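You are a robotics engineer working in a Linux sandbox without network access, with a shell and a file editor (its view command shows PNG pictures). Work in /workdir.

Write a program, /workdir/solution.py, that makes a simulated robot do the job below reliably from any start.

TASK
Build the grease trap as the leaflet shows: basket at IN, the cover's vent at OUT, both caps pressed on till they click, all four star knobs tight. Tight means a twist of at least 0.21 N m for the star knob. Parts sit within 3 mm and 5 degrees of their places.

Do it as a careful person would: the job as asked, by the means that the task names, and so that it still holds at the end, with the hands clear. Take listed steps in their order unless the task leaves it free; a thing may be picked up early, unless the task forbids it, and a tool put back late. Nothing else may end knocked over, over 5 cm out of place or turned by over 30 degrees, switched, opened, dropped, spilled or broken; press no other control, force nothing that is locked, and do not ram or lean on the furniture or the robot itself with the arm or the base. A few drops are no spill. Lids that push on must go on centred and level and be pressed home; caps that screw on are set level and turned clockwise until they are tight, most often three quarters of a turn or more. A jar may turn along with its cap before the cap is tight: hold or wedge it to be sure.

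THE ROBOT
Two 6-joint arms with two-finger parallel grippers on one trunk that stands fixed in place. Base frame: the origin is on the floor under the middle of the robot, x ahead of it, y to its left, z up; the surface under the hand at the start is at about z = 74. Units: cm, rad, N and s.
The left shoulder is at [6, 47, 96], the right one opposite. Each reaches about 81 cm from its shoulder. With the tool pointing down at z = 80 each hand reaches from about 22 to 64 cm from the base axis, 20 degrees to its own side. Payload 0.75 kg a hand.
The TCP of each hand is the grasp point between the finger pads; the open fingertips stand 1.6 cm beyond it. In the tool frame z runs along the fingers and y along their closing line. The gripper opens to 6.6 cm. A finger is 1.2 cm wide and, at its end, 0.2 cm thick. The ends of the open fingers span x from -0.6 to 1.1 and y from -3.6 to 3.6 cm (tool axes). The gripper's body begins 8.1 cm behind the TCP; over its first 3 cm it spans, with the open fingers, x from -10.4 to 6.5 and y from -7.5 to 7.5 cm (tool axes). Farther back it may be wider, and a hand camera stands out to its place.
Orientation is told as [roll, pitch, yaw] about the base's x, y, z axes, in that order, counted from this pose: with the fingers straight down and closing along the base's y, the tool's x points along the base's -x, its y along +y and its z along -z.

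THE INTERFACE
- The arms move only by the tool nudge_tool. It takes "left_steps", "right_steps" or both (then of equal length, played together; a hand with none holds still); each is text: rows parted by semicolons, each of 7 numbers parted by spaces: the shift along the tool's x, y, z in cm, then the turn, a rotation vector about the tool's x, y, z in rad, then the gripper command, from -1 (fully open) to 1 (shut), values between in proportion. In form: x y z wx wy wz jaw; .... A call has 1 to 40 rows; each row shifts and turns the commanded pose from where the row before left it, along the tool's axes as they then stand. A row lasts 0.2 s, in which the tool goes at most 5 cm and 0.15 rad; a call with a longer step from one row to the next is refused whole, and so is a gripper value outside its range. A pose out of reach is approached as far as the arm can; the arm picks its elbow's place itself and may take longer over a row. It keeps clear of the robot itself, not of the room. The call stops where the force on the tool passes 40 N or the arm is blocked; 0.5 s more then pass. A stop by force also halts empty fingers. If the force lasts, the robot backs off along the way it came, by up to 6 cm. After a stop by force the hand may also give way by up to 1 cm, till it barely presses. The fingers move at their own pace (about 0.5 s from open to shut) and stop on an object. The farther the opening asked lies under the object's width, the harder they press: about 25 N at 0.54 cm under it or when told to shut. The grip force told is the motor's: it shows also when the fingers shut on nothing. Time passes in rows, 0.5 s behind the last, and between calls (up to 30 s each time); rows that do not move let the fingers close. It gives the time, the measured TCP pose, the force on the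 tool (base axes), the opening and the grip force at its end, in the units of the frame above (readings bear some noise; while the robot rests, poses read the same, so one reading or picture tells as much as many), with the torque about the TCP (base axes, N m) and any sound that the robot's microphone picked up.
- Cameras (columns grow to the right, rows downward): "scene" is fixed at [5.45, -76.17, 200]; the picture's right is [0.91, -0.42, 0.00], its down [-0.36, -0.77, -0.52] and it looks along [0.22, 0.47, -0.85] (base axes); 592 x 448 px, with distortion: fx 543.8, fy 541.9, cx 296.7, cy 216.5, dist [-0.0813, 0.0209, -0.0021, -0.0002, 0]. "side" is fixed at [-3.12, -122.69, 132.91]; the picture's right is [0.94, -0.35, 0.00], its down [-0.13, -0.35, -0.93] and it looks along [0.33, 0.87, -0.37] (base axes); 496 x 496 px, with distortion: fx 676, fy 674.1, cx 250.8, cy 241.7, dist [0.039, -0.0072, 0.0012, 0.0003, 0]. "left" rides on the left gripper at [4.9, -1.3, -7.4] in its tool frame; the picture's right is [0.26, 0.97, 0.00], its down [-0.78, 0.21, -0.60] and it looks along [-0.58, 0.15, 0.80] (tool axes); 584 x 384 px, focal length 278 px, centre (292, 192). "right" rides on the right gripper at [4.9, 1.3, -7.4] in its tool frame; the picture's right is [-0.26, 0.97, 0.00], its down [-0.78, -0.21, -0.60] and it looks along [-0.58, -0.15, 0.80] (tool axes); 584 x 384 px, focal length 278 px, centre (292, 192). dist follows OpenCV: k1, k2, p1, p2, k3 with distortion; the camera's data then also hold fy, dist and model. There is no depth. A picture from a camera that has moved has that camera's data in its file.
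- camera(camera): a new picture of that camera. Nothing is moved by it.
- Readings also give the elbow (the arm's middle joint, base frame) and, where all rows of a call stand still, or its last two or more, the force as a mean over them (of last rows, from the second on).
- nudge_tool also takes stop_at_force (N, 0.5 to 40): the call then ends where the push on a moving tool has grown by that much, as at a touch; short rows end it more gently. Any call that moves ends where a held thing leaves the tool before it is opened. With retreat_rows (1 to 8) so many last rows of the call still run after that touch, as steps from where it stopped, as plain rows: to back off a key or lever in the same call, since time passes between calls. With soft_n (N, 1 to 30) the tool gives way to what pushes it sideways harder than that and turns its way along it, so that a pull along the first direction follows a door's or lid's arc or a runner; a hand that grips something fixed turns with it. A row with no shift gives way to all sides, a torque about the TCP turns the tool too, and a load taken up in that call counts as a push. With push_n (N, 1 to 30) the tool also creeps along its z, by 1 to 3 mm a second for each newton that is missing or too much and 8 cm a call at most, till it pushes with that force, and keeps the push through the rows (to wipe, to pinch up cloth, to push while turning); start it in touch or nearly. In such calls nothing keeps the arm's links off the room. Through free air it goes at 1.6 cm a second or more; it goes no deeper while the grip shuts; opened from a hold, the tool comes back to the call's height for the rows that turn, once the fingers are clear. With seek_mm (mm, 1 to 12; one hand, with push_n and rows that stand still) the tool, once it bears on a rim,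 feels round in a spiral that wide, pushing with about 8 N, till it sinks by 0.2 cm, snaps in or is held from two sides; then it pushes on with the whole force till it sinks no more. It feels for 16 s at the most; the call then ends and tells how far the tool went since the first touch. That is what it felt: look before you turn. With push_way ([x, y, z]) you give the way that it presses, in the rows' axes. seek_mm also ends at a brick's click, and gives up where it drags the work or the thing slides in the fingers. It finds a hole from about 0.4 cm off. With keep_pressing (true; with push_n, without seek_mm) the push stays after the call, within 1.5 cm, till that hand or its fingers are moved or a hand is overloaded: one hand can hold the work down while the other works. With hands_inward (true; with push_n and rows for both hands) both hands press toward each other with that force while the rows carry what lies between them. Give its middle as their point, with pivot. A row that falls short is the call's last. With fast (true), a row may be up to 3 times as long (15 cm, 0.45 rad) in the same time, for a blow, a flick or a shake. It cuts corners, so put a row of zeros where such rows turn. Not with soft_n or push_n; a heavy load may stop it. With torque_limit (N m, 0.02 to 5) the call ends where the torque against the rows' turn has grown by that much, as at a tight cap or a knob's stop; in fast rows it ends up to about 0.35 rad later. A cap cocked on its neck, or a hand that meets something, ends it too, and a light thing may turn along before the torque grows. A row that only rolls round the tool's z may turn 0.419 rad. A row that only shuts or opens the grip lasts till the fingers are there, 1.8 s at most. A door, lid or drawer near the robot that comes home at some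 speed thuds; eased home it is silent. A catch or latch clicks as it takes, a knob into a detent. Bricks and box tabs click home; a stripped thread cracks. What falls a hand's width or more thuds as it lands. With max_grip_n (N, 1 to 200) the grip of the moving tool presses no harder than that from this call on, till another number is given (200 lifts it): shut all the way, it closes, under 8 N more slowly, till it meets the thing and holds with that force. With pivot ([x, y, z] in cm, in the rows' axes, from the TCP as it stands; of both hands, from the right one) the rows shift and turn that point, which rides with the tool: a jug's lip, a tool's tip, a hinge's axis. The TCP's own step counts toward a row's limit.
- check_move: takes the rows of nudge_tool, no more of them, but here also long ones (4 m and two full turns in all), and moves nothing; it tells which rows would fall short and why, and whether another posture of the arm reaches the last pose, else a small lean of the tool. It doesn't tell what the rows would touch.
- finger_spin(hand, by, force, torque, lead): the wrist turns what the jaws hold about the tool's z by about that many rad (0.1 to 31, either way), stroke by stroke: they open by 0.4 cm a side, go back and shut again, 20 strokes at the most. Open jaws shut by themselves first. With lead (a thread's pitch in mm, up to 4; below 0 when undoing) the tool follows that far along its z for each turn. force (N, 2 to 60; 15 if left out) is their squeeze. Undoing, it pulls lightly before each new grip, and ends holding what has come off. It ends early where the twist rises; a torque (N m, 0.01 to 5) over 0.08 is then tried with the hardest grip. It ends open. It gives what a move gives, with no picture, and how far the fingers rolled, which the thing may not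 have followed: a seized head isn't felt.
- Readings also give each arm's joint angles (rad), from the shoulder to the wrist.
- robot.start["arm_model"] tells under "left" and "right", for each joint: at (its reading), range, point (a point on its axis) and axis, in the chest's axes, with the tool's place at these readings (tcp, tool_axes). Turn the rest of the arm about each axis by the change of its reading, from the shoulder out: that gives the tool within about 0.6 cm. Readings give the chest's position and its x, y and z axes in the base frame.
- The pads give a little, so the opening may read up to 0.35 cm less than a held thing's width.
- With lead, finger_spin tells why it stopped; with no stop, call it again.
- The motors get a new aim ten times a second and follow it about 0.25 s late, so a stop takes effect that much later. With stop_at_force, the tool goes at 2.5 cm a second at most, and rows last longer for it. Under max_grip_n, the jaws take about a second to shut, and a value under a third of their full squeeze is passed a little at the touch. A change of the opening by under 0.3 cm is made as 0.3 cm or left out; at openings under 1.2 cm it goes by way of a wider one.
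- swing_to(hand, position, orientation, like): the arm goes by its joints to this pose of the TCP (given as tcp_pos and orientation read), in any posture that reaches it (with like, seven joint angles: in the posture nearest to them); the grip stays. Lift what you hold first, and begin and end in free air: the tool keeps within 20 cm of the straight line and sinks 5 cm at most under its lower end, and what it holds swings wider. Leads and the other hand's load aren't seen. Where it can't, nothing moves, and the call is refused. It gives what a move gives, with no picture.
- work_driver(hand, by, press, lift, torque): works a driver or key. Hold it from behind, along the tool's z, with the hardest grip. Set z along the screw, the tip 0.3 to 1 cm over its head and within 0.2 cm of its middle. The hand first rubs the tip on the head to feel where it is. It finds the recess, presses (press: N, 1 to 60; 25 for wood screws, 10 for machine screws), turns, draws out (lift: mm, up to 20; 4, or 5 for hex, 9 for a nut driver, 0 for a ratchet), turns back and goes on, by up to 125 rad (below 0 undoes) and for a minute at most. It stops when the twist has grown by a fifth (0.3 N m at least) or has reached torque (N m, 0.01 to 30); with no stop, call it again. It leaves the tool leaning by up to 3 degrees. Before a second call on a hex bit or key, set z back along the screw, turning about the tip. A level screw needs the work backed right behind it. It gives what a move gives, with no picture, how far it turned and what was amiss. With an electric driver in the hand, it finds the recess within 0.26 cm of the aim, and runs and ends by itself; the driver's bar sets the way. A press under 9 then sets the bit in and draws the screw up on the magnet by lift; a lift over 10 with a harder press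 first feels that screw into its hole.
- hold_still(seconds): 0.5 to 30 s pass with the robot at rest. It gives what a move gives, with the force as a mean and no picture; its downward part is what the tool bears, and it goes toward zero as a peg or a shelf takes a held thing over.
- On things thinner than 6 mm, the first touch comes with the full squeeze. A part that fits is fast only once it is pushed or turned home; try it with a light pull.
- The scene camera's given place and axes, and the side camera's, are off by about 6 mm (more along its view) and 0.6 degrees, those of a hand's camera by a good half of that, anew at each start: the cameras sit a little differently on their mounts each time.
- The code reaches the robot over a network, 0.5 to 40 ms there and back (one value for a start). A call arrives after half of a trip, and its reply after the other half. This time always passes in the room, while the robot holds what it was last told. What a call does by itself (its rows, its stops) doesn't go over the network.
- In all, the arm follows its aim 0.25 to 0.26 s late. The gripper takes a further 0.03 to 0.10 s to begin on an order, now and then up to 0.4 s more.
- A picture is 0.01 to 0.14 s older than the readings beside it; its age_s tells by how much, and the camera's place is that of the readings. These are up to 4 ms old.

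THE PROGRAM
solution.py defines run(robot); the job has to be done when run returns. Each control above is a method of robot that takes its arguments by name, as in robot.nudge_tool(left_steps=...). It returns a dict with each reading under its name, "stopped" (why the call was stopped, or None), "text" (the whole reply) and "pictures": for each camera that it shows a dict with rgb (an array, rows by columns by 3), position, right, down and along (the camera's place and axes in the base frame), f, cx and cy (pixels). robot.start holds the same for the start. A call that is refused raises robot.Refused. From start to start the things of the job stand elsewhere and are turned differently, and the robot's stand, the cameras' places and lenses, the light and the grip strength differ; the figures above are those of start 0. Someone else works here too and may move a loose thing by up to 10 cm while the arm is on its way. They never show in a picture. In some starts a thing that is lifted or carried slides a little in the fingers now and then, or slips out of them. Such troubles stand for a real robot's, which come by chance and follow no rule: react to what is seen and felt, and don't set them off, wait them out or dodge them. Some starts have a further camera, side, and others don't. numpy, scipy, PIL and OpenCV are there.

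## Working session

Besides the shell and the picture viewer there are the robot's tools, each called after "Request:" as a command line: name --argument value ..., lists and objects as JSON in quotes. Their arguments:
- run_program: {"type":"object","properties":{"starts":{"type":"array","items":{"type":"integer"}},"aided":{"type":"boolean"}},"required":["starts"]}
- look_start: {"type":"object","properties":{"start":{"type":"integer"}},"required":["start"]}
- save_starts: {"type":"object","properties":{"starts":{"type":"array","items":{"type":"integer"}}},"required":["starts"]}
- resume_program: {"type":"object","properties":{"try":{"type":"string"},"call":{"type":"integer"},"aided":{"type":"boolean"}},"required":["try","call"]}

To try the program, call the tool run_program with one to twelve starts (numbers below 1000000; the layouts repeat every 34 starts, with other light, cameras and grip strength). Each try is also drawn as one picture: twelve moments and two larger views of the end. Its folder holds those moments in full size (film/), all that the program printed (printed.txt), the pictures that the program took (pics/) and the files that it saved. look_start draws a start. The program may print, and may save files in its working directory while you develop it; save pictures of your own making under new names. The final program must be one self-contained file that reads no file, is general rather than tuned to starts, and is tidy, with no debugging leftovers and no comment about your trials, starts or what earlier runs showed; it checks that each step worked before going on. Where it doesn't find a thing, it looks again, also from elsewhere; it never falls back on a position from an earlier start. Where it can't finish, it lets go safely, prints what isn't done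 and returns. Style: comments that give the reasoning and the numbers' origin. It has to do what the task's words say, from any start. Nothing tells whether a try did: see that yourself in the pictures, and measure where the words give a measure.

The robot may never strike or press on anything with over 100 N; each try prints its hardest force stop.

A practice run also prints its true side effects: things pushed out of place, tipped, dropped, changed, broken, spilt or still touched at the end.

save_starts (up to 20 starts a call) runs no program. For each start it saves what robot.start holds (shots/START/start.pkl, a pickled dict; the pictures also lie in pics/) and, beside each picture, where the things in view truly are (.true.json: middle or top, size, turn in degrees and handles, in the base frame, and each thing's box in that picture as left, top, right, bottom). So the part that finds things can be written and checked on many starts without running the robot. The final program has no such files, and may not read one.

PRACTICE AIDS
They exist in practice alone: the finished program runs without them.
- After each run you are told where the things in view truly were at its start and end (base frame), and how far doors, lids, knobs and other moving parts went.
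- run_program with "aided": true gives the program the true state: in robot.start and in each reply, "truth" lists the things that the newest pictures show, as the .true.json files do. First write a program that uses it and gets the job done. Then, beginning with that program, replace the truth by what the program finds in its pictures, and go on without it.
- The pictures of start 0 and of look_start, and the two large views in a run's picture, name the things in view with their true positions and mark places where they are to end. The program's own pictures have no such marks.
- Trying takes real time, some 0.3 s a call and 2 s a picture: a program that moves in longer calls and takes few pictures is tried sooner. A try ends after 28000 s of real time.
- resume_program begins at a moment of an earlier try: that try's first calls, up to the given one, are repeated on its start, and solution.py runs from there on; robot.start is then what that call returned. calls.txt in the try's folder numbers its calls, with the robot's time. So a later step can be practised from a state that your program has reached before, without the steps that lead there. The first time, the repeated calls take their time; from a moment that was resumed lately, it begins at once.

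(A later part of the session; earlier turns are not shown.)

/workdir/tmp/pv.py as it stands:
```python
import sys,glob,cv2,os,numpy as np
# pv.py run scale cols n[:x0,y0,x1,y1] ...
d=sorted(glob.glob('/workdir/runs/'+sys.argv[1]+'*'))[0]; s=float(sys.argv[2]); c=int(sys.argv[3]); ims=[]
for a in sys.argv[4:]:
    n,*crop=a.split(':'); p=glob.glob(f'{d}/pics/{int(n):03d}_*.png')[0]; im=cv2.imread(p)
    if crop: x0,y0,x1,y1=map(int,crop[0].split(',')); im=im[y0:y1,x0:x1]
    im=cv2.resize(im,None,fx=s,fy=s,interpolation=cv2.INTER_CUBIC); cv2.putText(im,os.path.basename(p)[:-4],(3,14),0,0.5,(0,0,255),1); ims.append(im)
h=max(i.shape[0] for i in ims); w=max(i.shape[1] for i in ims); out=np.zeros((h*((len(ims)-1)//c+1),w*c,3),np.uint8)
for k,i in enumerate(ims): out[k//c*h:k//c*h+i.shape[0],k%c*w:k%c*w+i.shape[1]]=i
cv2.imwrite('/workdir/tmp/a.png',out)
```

```bash
cd /workdir; cat dev/m9_plan.py
```

```text
from m8_world import *
# ======================================================================================
# Planning: which grasp serves both where a part lies and where it has to go, and where the tank should stand.
# ======================================================================================
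BACK = 4.5                                      # the hand comes in and leaves along its fingers, from this far
LEANEST = 58 * DEG                              # a hand that leans farther comes too near the table


class Step:
    """A part and its seat in the tank's frame. Counted from there upward, it first meets its guides at `mouth`
    and is clear of the tank at `clear`. A knob is turned clockwise by `twist` to start its thread."""

    def __init__(self, name, x, y, z, mouth, clear, twist=0.0):
        self.name, self.seat, self.mouth, self.clear = name, shift(x, y, z), mouth, clear
        self.turns = [np.eye(4), turn(-twist * Z)] if twist else [np.eye(4)]
        count = 12 if twist else KINDS[name].turns
        self.seats = np.array([self.seat @ turn(Z * k * 2 * np.pi / count) for k in range(count)])


# In the leaflet's order.
STEPS = [Step("basket", CRADLE, 0, 0.2, 12.6, 14.3),
         *(Step(name, x, 0, 0.2, 12.6, 15.0) for name, x in zip(("weir plate", "scum plate") * 2, SLOTS)),
         Step("inlet pipe", -NOTCH, 0, 6.2, 6.6, 8.4), Step("outlet tee", NOTCH, 0, 6.2, 6.6, 13.0),
         Step("rodding cap", VENT, 0, 10.1, 0.7, 4.0), Step("cover", 0, 0, RIM, 1.4, 3.5),
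         *(Step("star knob", x, y, RIM + LID, 0.9, 2.8, twist=0.6) for x, y in STUDS),
         Step("vent cap", VENT, 0, RIM + 0.85, 1.0, 2.8)]


def pinches(points, closings, along, width, most, beyond=(0.0,), cost=0.0):
    """Grasps that close on a point along one of these axes. The fingers point `along`, leaned by up to `most`
    degrees round the closing axis, and the point lies so many cm beyond the TCP. The first of each is best."""
    grasps = []
    for point, closing, lean, depth, s in product(points, closings, np.arange(-most, most + 1, 7.5), beyond, BOTH):
        z = rot(closing * lean * DEG) @ along
        grasps.append((frame(np.c_[np.cross(s * closing, z), s * closing, z], point - depth * z), width,
                       cost + 0.06 * norm(np.subtract(point, points[0])) + 0.6 * abs(depth - beyond[0])))
    return grasps


def bar_pinches(points, across, width, height, beyond):
    """Grasps on a level bar. For more reach the hand may roll round the bar and pinch it corner to corner."""
    rolls = [(roll, rot(np.cross(across, Z) * roll)) for roll in np.array([0, -10, 10, -20, 20, -30, 30]) * DEG]
    return [grasp for roll, R in rolls
            for grasp in pinches(points, [R @ across], R @ -Z, width * np.cos(roll) + height * abs(np.sin(roll)),
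                                 45, [beyond], 2.5 * abs(roll))]


def round_z(count, start=0.0):
    return [rot(Z * (start + k * np.pi / count)) @ X for k in range(count)]


class Grasps:
    """Tool poses in a part's frame, with the width that the fingers meet and what speaks against each."""

    def __init__(self, name, grasps, spare=1.5):
        poses, widths, costs = (np.array(column) for column in zip(*grasps))
        openings = np.minimum(widths + spare, OPEN)
        balls = np.array([placed(hand_balls(opening), pose) for opening, pose in zip(openings, poses)])
        gaps = -SHAPES[name].depth(balls[..., :3].reshape(-1, 3)).reshape(len(poses), -1) - balls[..., 3]
        free = gaps.min(1) > 0.2                # the open hand has to fit round the part itself
        self.poses, self.widths, self.costs, self.openings, self.balls = (
            a[free] for a in (poses, widths, costs, openings, balls))


TOP_EDGE = pinches([(0, y, 11.3) for y in (0, -2, 2, -4, 4)], [X], -Z, 0.4, 45, [0.2])
GRASPS = {
    # By an end wall or, where the hand has to lean lengthwise to reach it, across a side wall and its flange.
    "tank": Grasps("tank", [grasp for x, y in product(BOTH, BOTH)
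                            for grasp in pinches([(x * NOTCH, y * 4.9, 11.6)], [X], -Z, 0.3, 30, [0.2])
                            + pinches([(x * 7.5, y * 8.79, 12.6)], [Y], -Z, 2.18, 45, [0.3], 0.6)], 1.8),
    "closed tank": Grasps("closed tank", bar_pinches([(0, 0, RIM + 3.5)], Y, 1.36, 1.05, 0.0)),
    "basket": Grasps("basket", bar_pinches([(0, y, 11.25) for y in (0, -2, 2)], X, 1.2, 1.1, 0.3)
                     + pinches([(0, s * 5.35, 8.0) for s in BOTH], [Y], -Z, 0.3, 135, [0.6], 0.5)),
    "weir plate": Grasps("weir plate", TOP_EDGE, 1.4),
    "scum plate": Grasps("scum plate", TOP_EDGE, 1.4),
    "inlet pipe": Grasps("inlet pipe", pinches([(0, y, 5.5) for y in (0, -1, 1)], [X], -Z, 1.1, 45, [0.7, 1.0])
                         + pinches([(x, 0, 2.6) for x in (-1.8, 1.8)], [Y], -Z, 3.2, 180, [0.3, 0.9], 0.6)),
    "outlet tee": Grasps("outlet tee",
                         pinches([(RISER, 0, z) for z in (2.6, 3.6, 1.0)], [Y], -Z, 3.2, 180, [0.2, 0.8])
                         + pinches([(0, y, 5.5) for y in (0, -1.6, 1.6)], [X], -Z, 1.1, 90, [0.7])
                         + pinches([(RISER, 0, z) for z in (-1.0, -3.0)], round_z(8), -Z, 3.2, 180, [0.5], 0.3)),
    # A small part that has tumbled is taken from the side or from below.
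    "rodding cap": Grasps("rodding cap", pinches([(0, 0, 1.55)], round_z(6), -Z, 3.66, 105, [0.9, 1.15])
                          + pinches([(0, 0, 1.1)], round_z(6), Z, 3.66, 45, [1.15])),
    "vent cap": Grasps("vent cap", pinches([(0, 0, 0.95)], round_z(6), -Z, 2.84, 105, [0.9, 1.1, 1.3])
                       + pinches([(0, 0, 0.55)], round_z(6), Z, 2.84, 45, [1.2])),
    # A hand that leans by more than 23 degrees finds the stud poorly.
    "star knob": Grasps("star knob", [
        (pose, width, cost + np.clip(12 * (0.92 + pose[2, 2]), 0, 2.2)) for pose, width, cost in
        pinches([(0, 0, 1.1)], round_z(3, np.pi / 6), -Z, 2.75, 45, [0.8, 1.0, 1.2])
        + pinches([(0, 0, 0.75)], round_z(3), Z, 3.0, 135, [1.25], 0.3)]),
    "cover": Grasps("cover", bar_pinches([(0.1, 0, 3.5)], Y, 1.36, 1.05, 0.0)),
}


class Planner(World):
    def grasp_costs(self, arm, thing, poses, rise, chosen=None):
        """For a thing at each of these poses, the cost of each grasp as far as the arm's reach decides:
        it has to come in along the fingers and to rise this far. Infinite where it cannot."""
        grasps = GRASPS[thing.name]
        tools = poses[:, None] @ grasps.poses[slice(None) if chosen is None else chosen]
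        lean = np.arccos(np.clip(-tools[..., 2, 2], -1, 1))
        costs = np.full(lean.shape, np.inf)
        steep = lean < LEANEST
        tools = tools[steep]
        margin = np.min([arm.margin(T) for T in (tools, tools @ shift(-BACK * Z), shift(rise * Z) @ tools)], 0)
        costs[steep] = np.where(margin > 0.02, 0.9 * lean[steep] ** 2 + 2.5 * np.maximum(0.3 - margin, 0)
                                + 0.04 * np.abs(arm.joints(tools)[:, 5]), np.inf)
        return costs

    def crowding(self, thing, pose, chosen, others):
        """What it costs that the open hand comes near to other things in these grasps; infinite if it meets one."""
        grasps = GRASPS[thing.name]
        balls = placed(grasps.balls[chosen].reshape(-1, 4), pose).reshape(len(chosen), -1, 4)
        back = np.pad(-(pose @ grasps.poses[chosen])[:, None, :3, 2], ((0, 0), (0, 0), (0, 1)))
        gaps = self.gaps(np.concatenate([balls + cm * back for cm in (0, 1.5, BACK)], 1), others)
        least = gaps.min(1)
        costs = 12 * (np.maximum(1 - gaps, 0) ** 2).mean(1) + 2 * np.maximum(0.5 - least, 0)
        return np.where(least > 0.08, costs, np.inf)

    def usable(self, arm, thing, poses, rise, chosen=None):
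        """The whole cost of each grasp for the thing at each of these poses."""
        costs, others = self.grasp_costs(arm, thing, poses, rise, chosen), self.others(thing)
        index = np.arange(costs.shape[1]) if chosen is None else np.asarray(chosen)
        for pose, row in zip(poses, costs):
            reached = np.flatnonzero(np.isfinite(row))
            if len(reached):
                row[reached] += self.crowding(thing, pose, index[reached], others)
        return costs

    def rise_for(self, thing):
        """How far a thing has to be lifted to come free."""
        heights = np.arange(1.5, 15, 1.0)
        gaps = self.gaps(placed(thing.kind.balls, np.array([shift(h * Z) @ thing.pose for h in heights])),
                         self.others(thing)).min(1)
        return heights[np.argmax(gaps > min(0.9, gaps.max() - 0.01))]

    def own_costs(self, thing):
        """What speaks against each grasp in itself, and for being like one that has failed."""
        grasps = GRASPS[thing.name]
        return grasps.costs + sum(1.5 * np.exp(-np.linalg.norm(grasps.poses - grasps.poses[k], axis=(1, 2)) ** 2 / 2)
                                  for k in thing.misses)

    def choose(self, step, without=()):
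        """The loose part for a step that is easiest to take."""
        def cost(thing):
            return min((self.usable(arm, thing, thing.pose[None], 3.0)[0] + self.own_costs(thing)).min()
                       for arm in self.arms)

        loose = [thing for thing in self.named(step.name) if thing not in without]
        return min(loose, key=cost) if len(loose) > 1 else loose[0]

    def plan(self, thing, step):
        """The next move of a part: (arm, grasp, pose to put it at, whether that is its seat in the tank).
        Where no grasp serves at both ends, the part is first set down so that it can be taken anew."""
        own, goals, best = self.own_costs(thing), self.tank.pose @ step.seats, (np.inf,)
        takes = {arm: self.usable(arm, thing, thing.pose[None], self.rise_for(thing))[0] + own for arm in self.arms}
        puts = {arm: 1.5 * np.max([self.usable(arm, thing, goals @ way, step.clear) for way in step.turns], 0)
                for arm in self.arms}
        for arm in self.arms:
            costs = takes[arm] + puts[arm]
            goal, grasp = np.unravel_index(np.argmin(costs), costs.shape)
            best = min(best, (costs[goal, grasp], arm, grasp, goals[goal], True), key=lambda plan: plan[0])
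        if best[0] > 2.6 and "plate" not in thing.name:             # a plate does not stand by itself
            best = min(best, self.plan_stop(thing, takes, {arm: puts[arm].min(0) + own for arm in self.arms}),
                       key=lambda plan: plan[0])
        if best[0] > 14:
            raise Setback(f"no grasp reaches the {thing.name} and its place")
        return best[1:]

    def resting_places(self, thing, turns=1):
        """Poses in which a thing would lie steadily: on the table, on one board or on the cover.
        Of those that are the same after 1 / turns of a turn, only one is given."""
        kind, others, rests = thing.kind, self.others(thing), [np.eye(4)]
        if thing.name == "outlet tee":
            rests = [rest for rest in kind.rests if abs(tilt_of(rest) - 58 * DEG) < 0.04 or abs(rest[2, 1]) > 0.9]
        elif kind.shape.radius < 3 and tilt_of(thing.pose) > 1:     # on its side, as a step toward standing
            rests += [shift(kind.shape.half[1] * Z) @ turn(s * np.pi / 2 * X) for s in BOTH]
        turned = np.array([turn(Z * yaw) @ rest for rest in rests
                           for yaw in np.arange(0, 2 * np.pi / turns - 0.01, np.pi / 6)])
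        pitch = 3.0 if kind.shape.radius > 3 or len(rests) > 1 else 2.0
        poses = []
        for support in [None, *self.named("rack", "board", "closed tank")]:
            if support:
                top = support.shape.solids[0].corners.max(0)
                cells = np.mgrid[-top[0]:top[0]:pitch, -top[1]:top[1]:pitch, top[2]:top[2] + 1]
                spots = apply(support.pose, cells.reshape(3, -1).T)
            else:
                spots = np.mgrid[25:62:pitch, -60:60:pitch, TABLE:TABLE + 1].reshape(3, -1).T
            for spot in spots:
                at = shift(spot) @ turned
                points = placed(kind.balls, at)[..., :3] - spot
                feet = spot + np.where(points[..., 2:] < 0.4, points, 0) * (0.2 if thing.name == "cover" else 1)
                if support:
                    inside = (top[:2] - np.abs(apply(inv(support.pose), feet)[..., :2])).min(-1)
                else:
                    inside = np.min([self.on_table(feet), *(-board.shape.depth(
                        apply(inv(board.pose), feet + 0.4 * Z).reshape(-1, 3)).reshape(len(at), -1)
                        for board in self.named("rack", "board"))], 0)
                poses += list(at[inside.min(1) > 1.0])
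        poses = np.array(poses)
        balls = placed(kind.balls, poses)       # its underside is raised, so that the support does not count
        balls[..., 2] = np.maximum(balls[..., 2], balls[..., 2].min(1, keepdims=True) + 1.5)
        return poses[self.gaps(balls, others).min(1) > 1.3]

    def place_near(self, arm, wanted):
        """Where to set the held thing down: as wanted, unless it has shifted in the fingers too far for that."""
        def spare(poses):
            tools = poses @ inv(arm.hold)
            gaps = self.gaps(placed(hand_balls(arm.opening + 1.4), tools), self.others(arm.held)).min(-1)
            return np.min([arm.margin(tools), arm.margin(shift(3 * Z) @ tools), gaps + 0.25], 0)

        if "plate" in arm.held.name or spare(wanted[None])[0] > -0.08:
            return wanted
        places = self.resting_places(arm.held)
        ways = np.linalg.norm((places - wanted)[:, :3] * [5, 5, 5, 1], axis=(1, 2))
        places = places[np.argsort(ways)[:1500]]
        return places[np.argmax(np.minimum(spare(places), 0.2))] if len(places) else wanted

    def on_table(self, points):
        """How far points lie inside the part of the table that is known for sure: where things have lain."""
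        return -(points[..., :2] @ self.table[:, :2].T + self.table[:, 2]).max(-1)

    def plan_stop(self, thing, takes, puts):
        """The best place to set a thing down between a grasp that takes it and one that builds it in."""
        everywhere, best = self.resting_places(thing, thing.kind.turns if tilt_of(thing.pose) < 0.2 else 1), (np.inf,)
        for up, first, second in product(np.unique(everywhere[:, 2, :3].round(3) + 0.0, axis=0), takes, puts):
            places = everywhere[everywhere[:, 2, :3] @ up > 0.998]
            steep = -GRASPS[thing.name].poses[:, :3, 2] @ up > np.cos(LEANEST)
            pairs = [(arm, costs, [k for k in np.argsort(costs) if steep[k] and costs[k] < np.inf][:60])
                     for arm, costs in ((first, takes[first]), (second, puts[second]))]
            if not all(chosen for _, _, chosen in pairs):
                continue
            hopes = sum((self.grasp_costs(arm, thing, places, 3.0, chosen) + costs[chosen]).min(1)
                        for arm, costs, chosen in pairs)
            hopes += 0.01 * np.linalg.norm(places[:, :3, 3] - thing.middle, axis=1)
            for k in np.argsort(hopes)[:40]:
                if hopes[k] + 1.0 < best[0]:
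                    down, on = (self.usable(arm, thing, places[[k]], 3.0, chosen)[0] + costs[chosen]
                                for arm, costs, chosen in pairs)
                    stop = down.min() + on.min() + 1.0, first, pairs[0][2][np.argmin(down)], places[k], False
                    best = min(best, stop, key=lambda plan: plan[0])
        return best
```

```bash
cd /workdir; export OMP_NUM_THREADS=1; python tmp/pv.py 050_start235 0.6 4 657 658 661 662 665 666 669 670 672 673 677 678 ; sed -n 95,301p dev/m5_arm.py
```

```text
    points = balls[:, :3] @ np.swapaxes(poses[..., :3, :3], -1, -2) + poses[..., None, :3, 3]
    return np.concatenate([points, np.broadcast_to(balls[:, 3:], points.shape[:-1] + (1,))], -1)


# Ways of looking: straight down and from up to 60 degrees aside, each in 16 rolls.
GAZES = np.array([frame(rot(lean * DEG * rot(Z * way) @ X) @ DOWN @ rot(Z * roll))
                  for lean, ways in ((0, 1), (15, 6), (30, 12), (45, 16), (60, 16))
                  for way in np.arange(ways) * 2 * np.pi / ways for roll in np.arange(16) * np.pi / 8])


class Arm:
    """One arm. The motors' readings are off by a few degrees, but by the same few all through a run:
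    with `offsets` added they give the true joint angles `q` and the true pose `tool`."""

    def __init__(self, robot, name):
        self.robot, self.name, self.side = robot, name, 1 if name == "right" else -1
        self.shoulder = np.array([6, -47 * self.side, 96.0])
        self.offsets, self.calibrated = np.zeros(6), False
        self.lag = np.zeros(6)                  # how far each joint's aim is ahead of the joint
        self.jaw = OPEN                         # the opening asked for
        self.held = self.hold = None            # the thing in the fingers, and its pose in the tool's frame
        self.width = 0.0                        # the opening at which the fingers met it
        self.clicked = False                    # whether a catch was heard since this was last reset
        self.note(robot.start)
        self.target = self.q
        self.told_mount = inv(self.read) @ View(robot.start["pictures"][name]).pose
        self.mount, self.cast = self.told_mount, np.zeros(3)

    def note(self, reply):
        self.reply = reply
        self.listen(reply)
        orientation = Rotation.from_euler("xyz", reply[self.name + "_orientation"]).as_matrix()
        self.read = frame(orientation @ DOWN, reply[self.name + "_tcp_pos"])
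        self.opening = reply[self.name + "_opening"]
        self.force, self.torque = (np.array(reply[self.name + key]) for key in ("_ft_force", "_torque"))

    def listen(self, reply):
        heard = " ".join(line for line in reply["text"].splitlines() if line.startswith("heard"))
        for sound in re.findall("snap|click|pop", heard):           # a cap pops as it comes off again
            self.clicked = sound != "pop"

    @property
    def q(self):
        return angles(self.side, self.read) + self.offsets

    @property
    def tool(self):
        return chain(self.side, self.q)[0]

    def joints(self, T):
        return angles(self.side, T)

    def margin(self, T):
        """How far (rad) the joints are from their limits at these poses; below 0 they are out of reach."""
        q = self.joints(T) - self.offsets
        return np.minimum(q - LOWEST, HIGHEST - q).min(-1)

    def viewpoints(self, spot, distance):
        """Tool poses in reach that show the spot between the fingertips, 11 degrees above the picture's middle."""
        poses = shift(spot) @ GAZES @ shift(-distance * Z) @ turn(-0.2 * X) @ inv(self.mount)
        return poses[self.margin(poses) > 0.1]

    def balls(self, path):
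        """The arm and what it holds, as balls, at each of these postures."""
        hand = hand_balls(self.opening if self.held else max(self.opening, self.jaw))
        if self.held:
            hand = np.vstack([hand, placed(self.held.kind.balls, self.hold)])
        tools, points, _ = zip(*(chain(self.side, q) for q in path))
        shares = np.linspace(0, 1, 5, endpoint=False)[:, None]
        links = [np.vstack([a + shares * (b - a) for a, b in (p[1:3], p[2:4])])[2:] for p in points]
        return np.concatenate([placed(hand, np.array(tools)), np.pad(links, ((0, 0), (0, 0), (0, 1)),
                                                                     constant_values=4.0)], 1)

    def picture(self):
        reply = self.robot.camera(camera=self.name)
        self.listen(reply)
        view = View(reply["pictures"][self.name])
        self.read = view.pose @ inv(self.told_mount)
        view.arm, view.read, view.opening, view.cast = self, self.read, self.opening, self.cast
        self.pose_view(view)
        return view

    def pose_view(self, view):
        """Give a picture of this arm its true camera pose, and blank out the fingers."""
        view.tool = chain(self.side, angles(self.side, view.read) + self.offsets)[0]
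        view.pose = view.tool @ self.mount
        view.free[:] = True
        view.blank([apply(view.tool, solid.corners) for solid in finger_solids(view.opening)], 3)

    def send(self, rows, **options):
        """Rows of shift and turn, at most 40 to a call, till one is stopped."""
        jaw = 1 - 2 * self.jaw / OPEN
        lines = [" ".join(f"{v:.5f}" for v in (*row, jaw)) for row in rows]
        for k in range(0, len(lines), 40):
            try:
                self.note(self.robot.nudge_tool(**{self.name + "_steps": ";".join(lines[k:k + 40])}, **options))
            except self.robot.Refused as refusal:
                raise Setback(f"a move was refused: {refusal}") from None
            if self.reply["stopped"]:
                self.take_stock()
                return False
        return True

    def wind_up(self, force, torque=(0, 0, 0)):
        """How far each joint's aim has to lead for the tool to exert this."""
        tool, points, axes = chain(self.side, self.q)
        return (np.cross(axes, tool[:3, 3] - points) @ force / 100 + axes @ torque) / STIFFNESS

    def take_stock(self):
        """Once the robot has shifted its aim by itself, only the motors' torques tell where that lies."""
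        lead = self.wind_up(-self.force, -self.torque)
        self.lag = np.clip(lead, -PLAY, PLAY)
        self.target = self.q + (lead - self.lag) * [1, 1, 1, 0, 1, 0]       # the rolls' torques are mostly noise

    def follow(self, path, pace=3.0, bound=False, **options):
        """Go through joint angles at `pace` cm a row. Each joint's aim leads by the play on the side it moves
        to; so the tool arrives within about a millimetre instead of a centimetre. A hand that is `bound` by
        what it touches goes on from its last target, else its push would add up. False if it was stopped."""
        start = self.target if bound else self.q
        path = np.array([start, *path])
        lags, last = [self.lag], start
        for q in path[1:]:
            moves = np.abs(q - last) > 0.0008           # half a step of the encoders
            lags.append(np.where(moves, np.sign(q - last) * PLAY, lags[-1]))
            last = np.where(moves, q, last)
        aims = path - self.offsets + lags
        # Time the rows by the larger of the tool's way and turn; the last ones slow down, so nothing overshoots.
        poses = [chain(self.side, q)[0] for q in aims]
        gaps = [max(norm(b[:3, 3] - a[:3, 3]) / pace, norm(rotvec(inv(a) @ b)) / (0.045 * pace), 1e-6)
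                for a, b in zip(poses, poses[1:])]
        times = np.r_[0, np.cumsum(gaps)]
        ends = [t for t in (0.45, times[-1] - 0.6, times[-1] - 0.15) if 0 < t < times[-1] > 1.2] + [times[-1]]
        if times[-1] > 1.2:
            ends = [*np.linspace(ends[0], ends[1], int(ends[1] - ends[0]) + 2), *ends[2:]]
        rows, pose = [], poses[0]
        for t in ends:
            aim = chain(self.side, [np.interp(t, times, column) for column in aims.T])[0]
            step = inv(pose) @ aim
            parts = int(max(norm(step[:3, 3]) / 4.9, norm(rotvec(step)) / 0.148)) + 1
            spin = rotvec(step) / parts
            rows += [np.r_[rot(-k * spin) @ step[:3, 3] / parts, spin] for k in range(parts)]
            pose = aim
        done = self.send(rows + [np.zeros(6)], **options)
        # A joint that has not stirred has taken up only as much play as its aim has moved.
        stuck = (np.abs(self.q - start) < 0.002) & (np.abs(path - start).max(0) < 0.02)
        if done:
            self.lag = np.clip(lags[-1] + stuck * (path[-1] - self.q), -PLAY, PLAY)
            self.target = path[-1] + lags[-1] - self.lag
        return done

    def move(self, *poses, bound=False, **options):
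        """Straight lines through these poses."""
        poses = lines_through(chain(self.side, self.target)[0] if bound else self.tool, *poses)
        if self.margin(poses[-1]) < -0.15:
            raise Setback(f"the {self.name} arm does not reach that far")
        return self.follow(self.joints(poses), bound=bound, **options)

    def move_toward(self, T, **options):
        """Go straight toward a pose, as far as the arm reaches."""
        poses = lines_through(self.tool, T, every=0.3)
        reached = poses[self.margin(poses) > -0.1]
        return not len(reached) or self.move(reached[-1], **options)

    def settle(self, T, within=0.08, point=(0, 0, 0)):
        """Correct the pose till this point of the tool is within so many cm of its place."""
        for _ in range(4):
            if norm(apply(self.tool, point) - apply(T, point)) < within and norm(rotvec(inv(T) @ self.tool)) < 0.01:
                break
            self.follow([self.joints(T)], pace=1.0)

    def push(self, force, **options):
        """Press straight down with this force."""
        lower = chain(self.side, self.joints(shift(-0.5 * Z) @ self.tool) - self.offsets)[0]
        self.send([np.zeros(6)] * 10, push_n=force, push_way=unit((inv(self.read) @ lower)[:3, 3]).tolist(), **options)
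        self.take_stock()

    def press_till_click(self):
        """Bear down ever harder, up to the 30 N that a push fit may need, and take the load off again. Each joint's
        aim leads by what its own share of the force winds it up; a straight way down would push sideways too."""
        start = self.tool
        for force in np.arange(6, 37, 5):
            if self.clicked or norm((self.tool - start)[:2, 3]) > 0.6:      # it is home, or slides off its spigot
                break
            q = self.joints(shift((self.tool - start)[2, 3] * Z) @ start)
            self.follow([q + self.wind_up(-force * Z)], pace=1.0, bound=True)
        self.ease()

    def ease(self):
        """Aim at where the hand is, so that it no longer presses on anything."""
        self.follow([self.q], pace=1.0, bound=True)

    def still_holds(self):
        return self.opening > max(0.6 * self.width, self.width - 0.8)

    def grip(self, opening):
        self.jaw = opening
        self.send([np.zeros(6)] * 2)


def lines_through(*poses, every=1.5):
    """Poses along straight lines through these, the first left out."""
    out = []
    for A, B in zip(poses, poses[1:]):
        step = step_to(A, B)
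        n = int(max(norm(step[:3]) / every, norm(step[3:]) / (0.07 * every))) + 1
        out += [moved(A, step * (k + 1) / n) for k in range(n)]
    return np.array(out)
```

View /workdir/tmp/a.png

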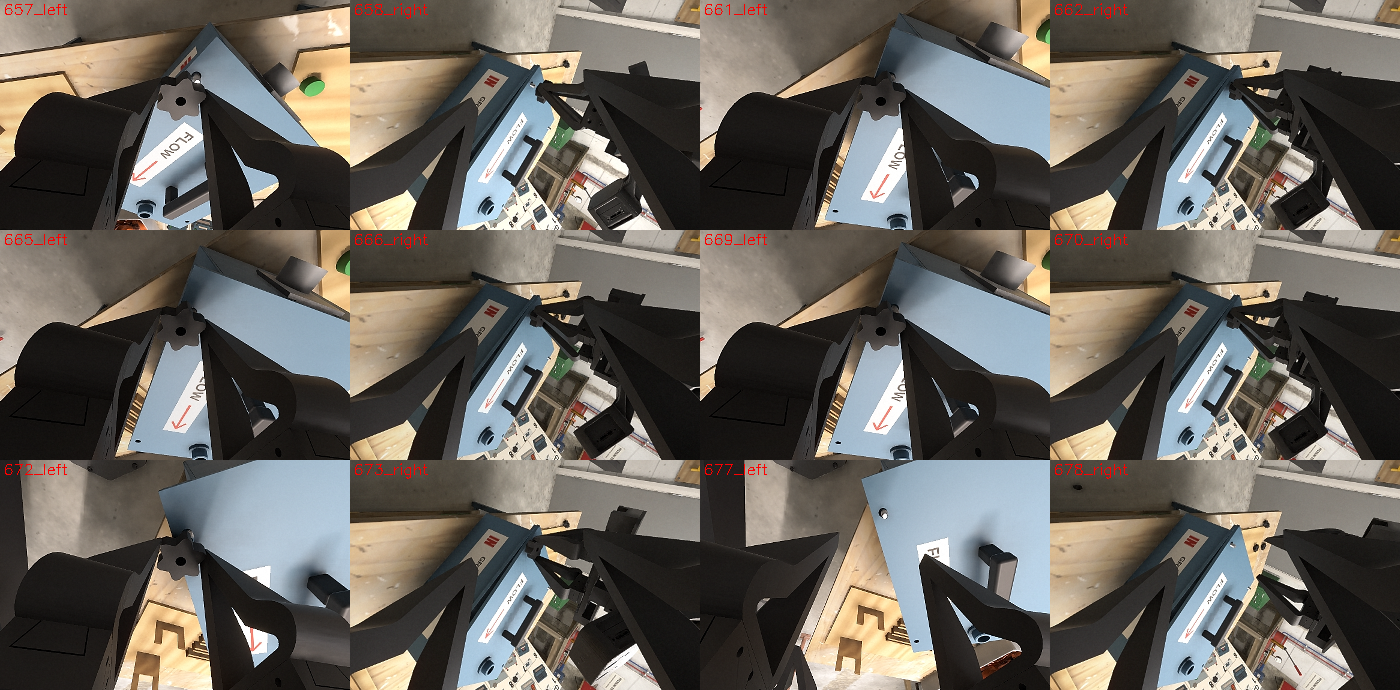

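```bash
cd /workdir; cp -r dev tmp/dev_bak9; export OMP_NUM_THREADS=1; ls pics tmp | head -120 | tr '\n' ' '; cat dev/drv.py; cat tmp/mk.py
```

```text
pics:  tmp: T.pkl a.png a1.png b.png b1.png b2.png b3.png build.py c1.pkl c2.pkl cal.pkl cal.py col.pkl crop.py dev_bak0 dev_bak1 dev_bak2 dev_bak3 dev_bak4 dev_bak5 dev_bak6 dev_bak7 dev_bak8 dev_bak9 e1.py e2.py e3.py e4.py e90.py e91.py e92.py e93.py e94.py ed.py lg.py m0.png m1.png m2.png m2_like.py m3.png mk.py mont.py mt.py o1.txt o2.txt ov.py plot.py pv.py sm.py sol_v2.py sol_v3.py stations.pkl t1.py t10.py t11.py t12.py t13.py t14.py t15.py t16.py t17.py t2.py t20.py t21.py t22.py t23.py t3.py t30.py t31.py t32.py t33.py t34.py t35.py t36.py t37.py t38.py t39.py t4.py t40.py t41.py t42.py t43.py t5.py t50.py t51.py t52.py t53.py t54.py t55.py t56.py t57.py t58.py t59.py t6.py t60.py t61.py t62.py t63.py t64.py t65.py t66.py t67.py t68.py t69.py t7.py t70.py t71.py t72.py t73.py t74.py t8.py t80.py t81.py t82.py t83.py t84.py t85.py """Development driver: tracing and checkpoints."""
from me_main import *
import dbg
from dbg import *
cv2.setNumThreads(1)
def short(r): return ' | '.join(l for l in r['text'].split('\n') if not l.startswith(('right_','left_','chest','left joints','right joints','clock')))
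def setup(overlays=True):
    B=Builder
    import m8_world,mb_handle,mc_insert,md_knob,me_main
    record([m8_world,mb_handle,mc_insert,md_knob,me_main])
    trace(B)
    f=lambda p:None if p is None else '(%.1f,%.1f,%.0f)'%(p[0],p[1],p[2]/DEG)
    wrap_method(B,'work',before=lambda w,s:(log('=== WORK',w.done,s.name),save(w,f'step{w.done}')))
    S=Screwing
    wrap_method(S,'finish',before=lambda j:(log('=== SCREW',j.arm.name,'range',round((j.first-j.last)/DEG)),save(j.world,f'screw{j.world.done}')),after=lambda r,j:log(' screwed',fmt(j.knob.seat),tru(j.knob)))
    wrap_method(S,'wrench',before=lambda j:log('  wrench'),after=lambda r,j:log('  wrenched %.2f'%r))
    wrap_method(S,'twist',after=lambda r,j:log('   twist %.2f'%r,j.arm.opening,'q6 %.2f'%j.arm.q[5]))
    wrap_method(S,'see',after=lambda r,j:log('   knob',fmt(j.knob.seat),[(t['centre'],t['yaw']) for t in P[0].truth if t['name']=='star knob' and norm(j.knob.middle-t['centre'])<2],'tank',fmt(j.world.tank.pose)))
    wrap_method(Arm,'press_till_click',before=lambda a:log('  preclick',a.force,fmt(a.tool)),after=lambda r,a:log('  click',a.clicked,a.force,fmt(a.tool)))
    wrap_method(Arm,'ease',before=lambda a:log('  ease',a.force,fmt(a.tool)))
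    wrap_method(B,'insert',before=lambda w,a,s,seat:(log(' insert',a.name,'lean',round(np.arccos(min(1,-(w.tank.pose@seat@inv(a.hold))[2,2]))/DEG)),save(w,f'insert{w.done}')))
    wrap_method(B,'station_for',after=lambda r,w,t,s,_:log(' station',f(place_of(w.tank.pose)),'->',f(r)))
    wrap_method(B,'press',before=lambda w,c:log(' PRESS'))
    wrap_method(B,'set_down',before=lambda w,a,p:log(' set_down',fmt(p)))
    wrap_method(B,'recover',before=lambda w,put_back:log(' RECOVER',put_back))
    wrap_method(B,'watch',after=lambda r,w,*a:r or log(' NO WATCH'))
    J=Placing; rel=lambda j:fmt(inv(j.world.tank.pose@j.step.seat)@j.arm.tool@j.arm.hold)
    wrap_method(J,'enter',before=lambda j,wy:log('  before',rel(j)),after=lambda r,j,wy:log('  enter',r,'height %.2f'%j.height,rel(j),j.arm.force))
    wrap_method(J,'is_inside',after=lambda r,j:r or log('  NOT INSIDE'))
    wrap_method(J,'find_stud',after=lambda r,j:log('  stud',j.seat[:2,3],P[0].fit and (round(P[0].fit.share,2),P[0].fit.count)))
    wrap_method(J,'catches',after=lambda r,j,d:log('  catches',r,fmt(j.offset),j.arm.force,'drift',d))
    js=J.sight
    def sight(j):
        b=fmt(j.offset); js(j); j.world.others(); log('  sight',b,'->',fmt(j.offset),tru(j.arm.held),'| tank',fmt(j.world.tank.pose),tru(j.world.tank),j.arm.force)
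    J.sight=sight
    wrap_method(B,'release',before=lambda w,a:a.held and log('  release',fmt(inv(w.tank.pose)@a.tool@a.hold),a.force,a.opening))
    wrap_method(B,'add',after=lambda r,w,n,p:log(' found',n,fmt(p),tru(w.things[-1])))
    wrap_method(Arm,'push',before=lambda a,force,**k:log('  prepush',a.force),after=lambda r,a,force,**k:log('  push',force,k,a.clicked,short(a.reply)[:130]))
    g=B.go
    def go(w,a,goal):
        try: return g(w,a,goal)
        except Setback as e:
            log('  GOFAIL',e,a.q,a.joints(goal) if goal.ndim==2 else goal,w.other(a).q,short(a.reply)[:250]); raise
    B.go=go
    c=B.confirm
    def confirm(w,t,s,views):
        try: return c(w,t,s,views)
        finally:
            r=P[0].fit; log('  confirm',t.built_in,r and f'{r.share:.2f} n{r.count} '+fmt(inv(w.tank.pose)@r.pose),tru(t),'| tank',fmt(w.tank.pose),tru(w.tank))
    B.confirm=confirm
def main(robot,run=None,call=0,until=99,overlays=True,hook=None,post=None,skip=0):
    robot=start(robot,call); setup(overlays); del STEPS[:skip]; until-=skip
    try:
        if run:
            w=load(glob.glob(f'/workdir/runs/{run}*/ck_{call}.pkl')[0])
        else:
            w=Builder(robot); w.look_round(); log('offsets',w.left.offsets/DEG,w.right.offsets/DEG); w.rate_stations()
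        if hook: hook(w)
        del STEPS[until:]
        w.build()
        post and post(w)
        if until+skip>=14: w.withdraw(); log('DONE',P[0].clock)
        else: save(w,'end')
    except Exception: log(traceback.format_exc())
def knobtest(w):
    knob=w.pieces.pop(); w.things.append(knob); w.set_tank(w.tank.pose)
    w.tank.shape=w.tank.kind.shape=joined([(SHAPES['closed tank'],np.eye(4)),*((p.shape,p.seat) for p in w.pieces)],0.5)
    for dx,z in ((0,2.35),(0.38,1.95),(0.2,1.95),(0.55,1.95),(0,1.95),(0.38,2.35),(0.38,1.95)):
        j=Screwing(w,knob); arm=j.arm; G=frame(DOWN,z*Z)@shift(-dx*X)
        arm.jaw=WIDE; w.go(arm,j.tool(j.flats(),SPINNING)@shift(-3*Z)); j.see()
        T=j.tool(j.flats(),G); arm.move(T@shift(-3*Z),T,pace=1.2)
        a=j.close(G); wd=arm.opening; out=[]; y0=yaw_of(w.tank.pose)
        for k in range(9):
            arm.follow(j.arc(a-0.06*k,a-0.06*k-0.06,G),pace=1.0,bound=True); t=-np.dot(arm.reply[arm.name+'_torque'],arm.read[:3,2]); out.append('%.2f/%.2f'%(t,arm.opening))
            if arm.opening<wd-0.15 or t>0.62: break
        j.go_back(a); arm.move(arm.tool@shift(-3*Z))
        log('LAB',dx,z,wd,' '.join(out),'tank turned %.1f'%(wrap(yaw_of(w.tank.pose)-y0)/DEG))
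def by_start(**kw):
    """Arguments of main by the start's number: s16=dict(...), other=dict(...)"""
    return kw.get('s'+os.getcwd().split('start')[-1],kw.get('other',{}))
def unscrewtest(w):
    c=Placing.catches; n=Builder.nearest_seat; st={'k':0,'miss':False}
    def catches(j,d):
        r=c(j,d)
        if r and st['k']<2: st['k']+=1; st['miss']=True; raise Setback('TEST')
        return r
    def ns(w,t,s):
        seat,m=n(w,t,s)
        if st['miss']: st['miss']=False; return seat,1.0
        return seat,m
    Placing.catches=catches; Builder.nearest_seat=ns
    wrap_method(Builder,'lift',after=lambda r,w,a:log('  lifted',a.force,fmt(a.tool),w.picture(a) and [(t['name'][-5:],t['centre']) for t in P[0].truth if 'tank' in t['name'] or 'cover' in t['name']]))
    wrap_method(Builder,'turn_back',before=lambda w,a:log('  turn_back',fmt(a.tool)),after=lambda r,w,a:log('  turned',fmt(a.tool),a.force))
def entrylab(w):
    import mc_insert
    orig=Placing.slide_in
    def slide(j):
        arm,step,tool=j.arm,j.step,j.tool
        if step.name in FITTINGS:
            j.sight()
            for k,(dx,dy) in enumerate([(0,0),(0,0),(0,0.2),(0,-0.2),(0.12,0),(-0.12,0),(0,0.3),(0,-0.3),(0,0),(0,0)]):
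                sides=sorted(BOTH,key=lambda s:-arm.margin(tool(way_in(step,s)[0])))
                side=sides[k%2] if arm.margin(tool(way_in(step,sides[1])[0]))>0.1 else sides[0]
                over,*way=[shift(dx,dy,0)@o for o in way_in(step,side)]
                above=max(min(step.clear,j.height)-step.mouth-0.5,0)
                arm.move(tool(shift(above*Z)@over),tool(over),pace=1.2); j.sight(); arm.settle(tool(over),point=arm.hold[:3,3])
                h0=arm.hold; t0=j.world.tank.pose
                a=j.enter(way); b=j.is_inside()
                log('LAB',step.name,side,(dx,dy),a,b,fmt(j.offset),'swivel %.1f'%(norm(rotvec(inv(h0)@arm.hold))/DEG),'tank %.2f'%haul(place_of(t0),place_of(j.world.tank.pose)))
                arm.move_toward(shift((step.mouth+0.8-j.height)*Z)@arm.tool,pace=1.0,bound=True)
        orig(j)
    Placing.slide_in=slide
def sidetest(w):
    g=GRASPS['tank']; g.costs[g.widths<1]+=3
import sys
# usage: mk.py "args of main"
open('/workdir/solution.py','w').write(f'''import os
os.environ['OMP_NUM_THREADS']=os.environ['OPENBLAS_NUM_THREADS']='1'
import sys; sys.path.insert(0,'/workdir/dev')
from drv import *
def run(robot):
    main(robot,{sys.argv[1] if len(sys.argv)>1 else ''})
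''')
```

```bash
cd /workdir; export OMP_NUM_THREADS=1; python - <<'E'
import cv2
a=cv2.imread('runs/050_start235/pics/434_left.png')[180:384,230:560]
b=cv2.imread('runs/050_start235/pics/437_left.png')[180:384,230:560]
c=cv2.imread('runs/050_start235/pics/467_right.png')[180:384,254:584]
d=cv2.imread('runs/050_start235/pics/504_right.png')[180:384,170:500]
import numpy as np
o=np.vstack([np.hstack([a,b]),np.hstack([c,d])])
cv2.imwrite('tmp/a.png',cv2.resize(o,None,fx=2,fy=2,interpolation=cv2.INTER_CUBIC))
E
```

```text
(no output)
```

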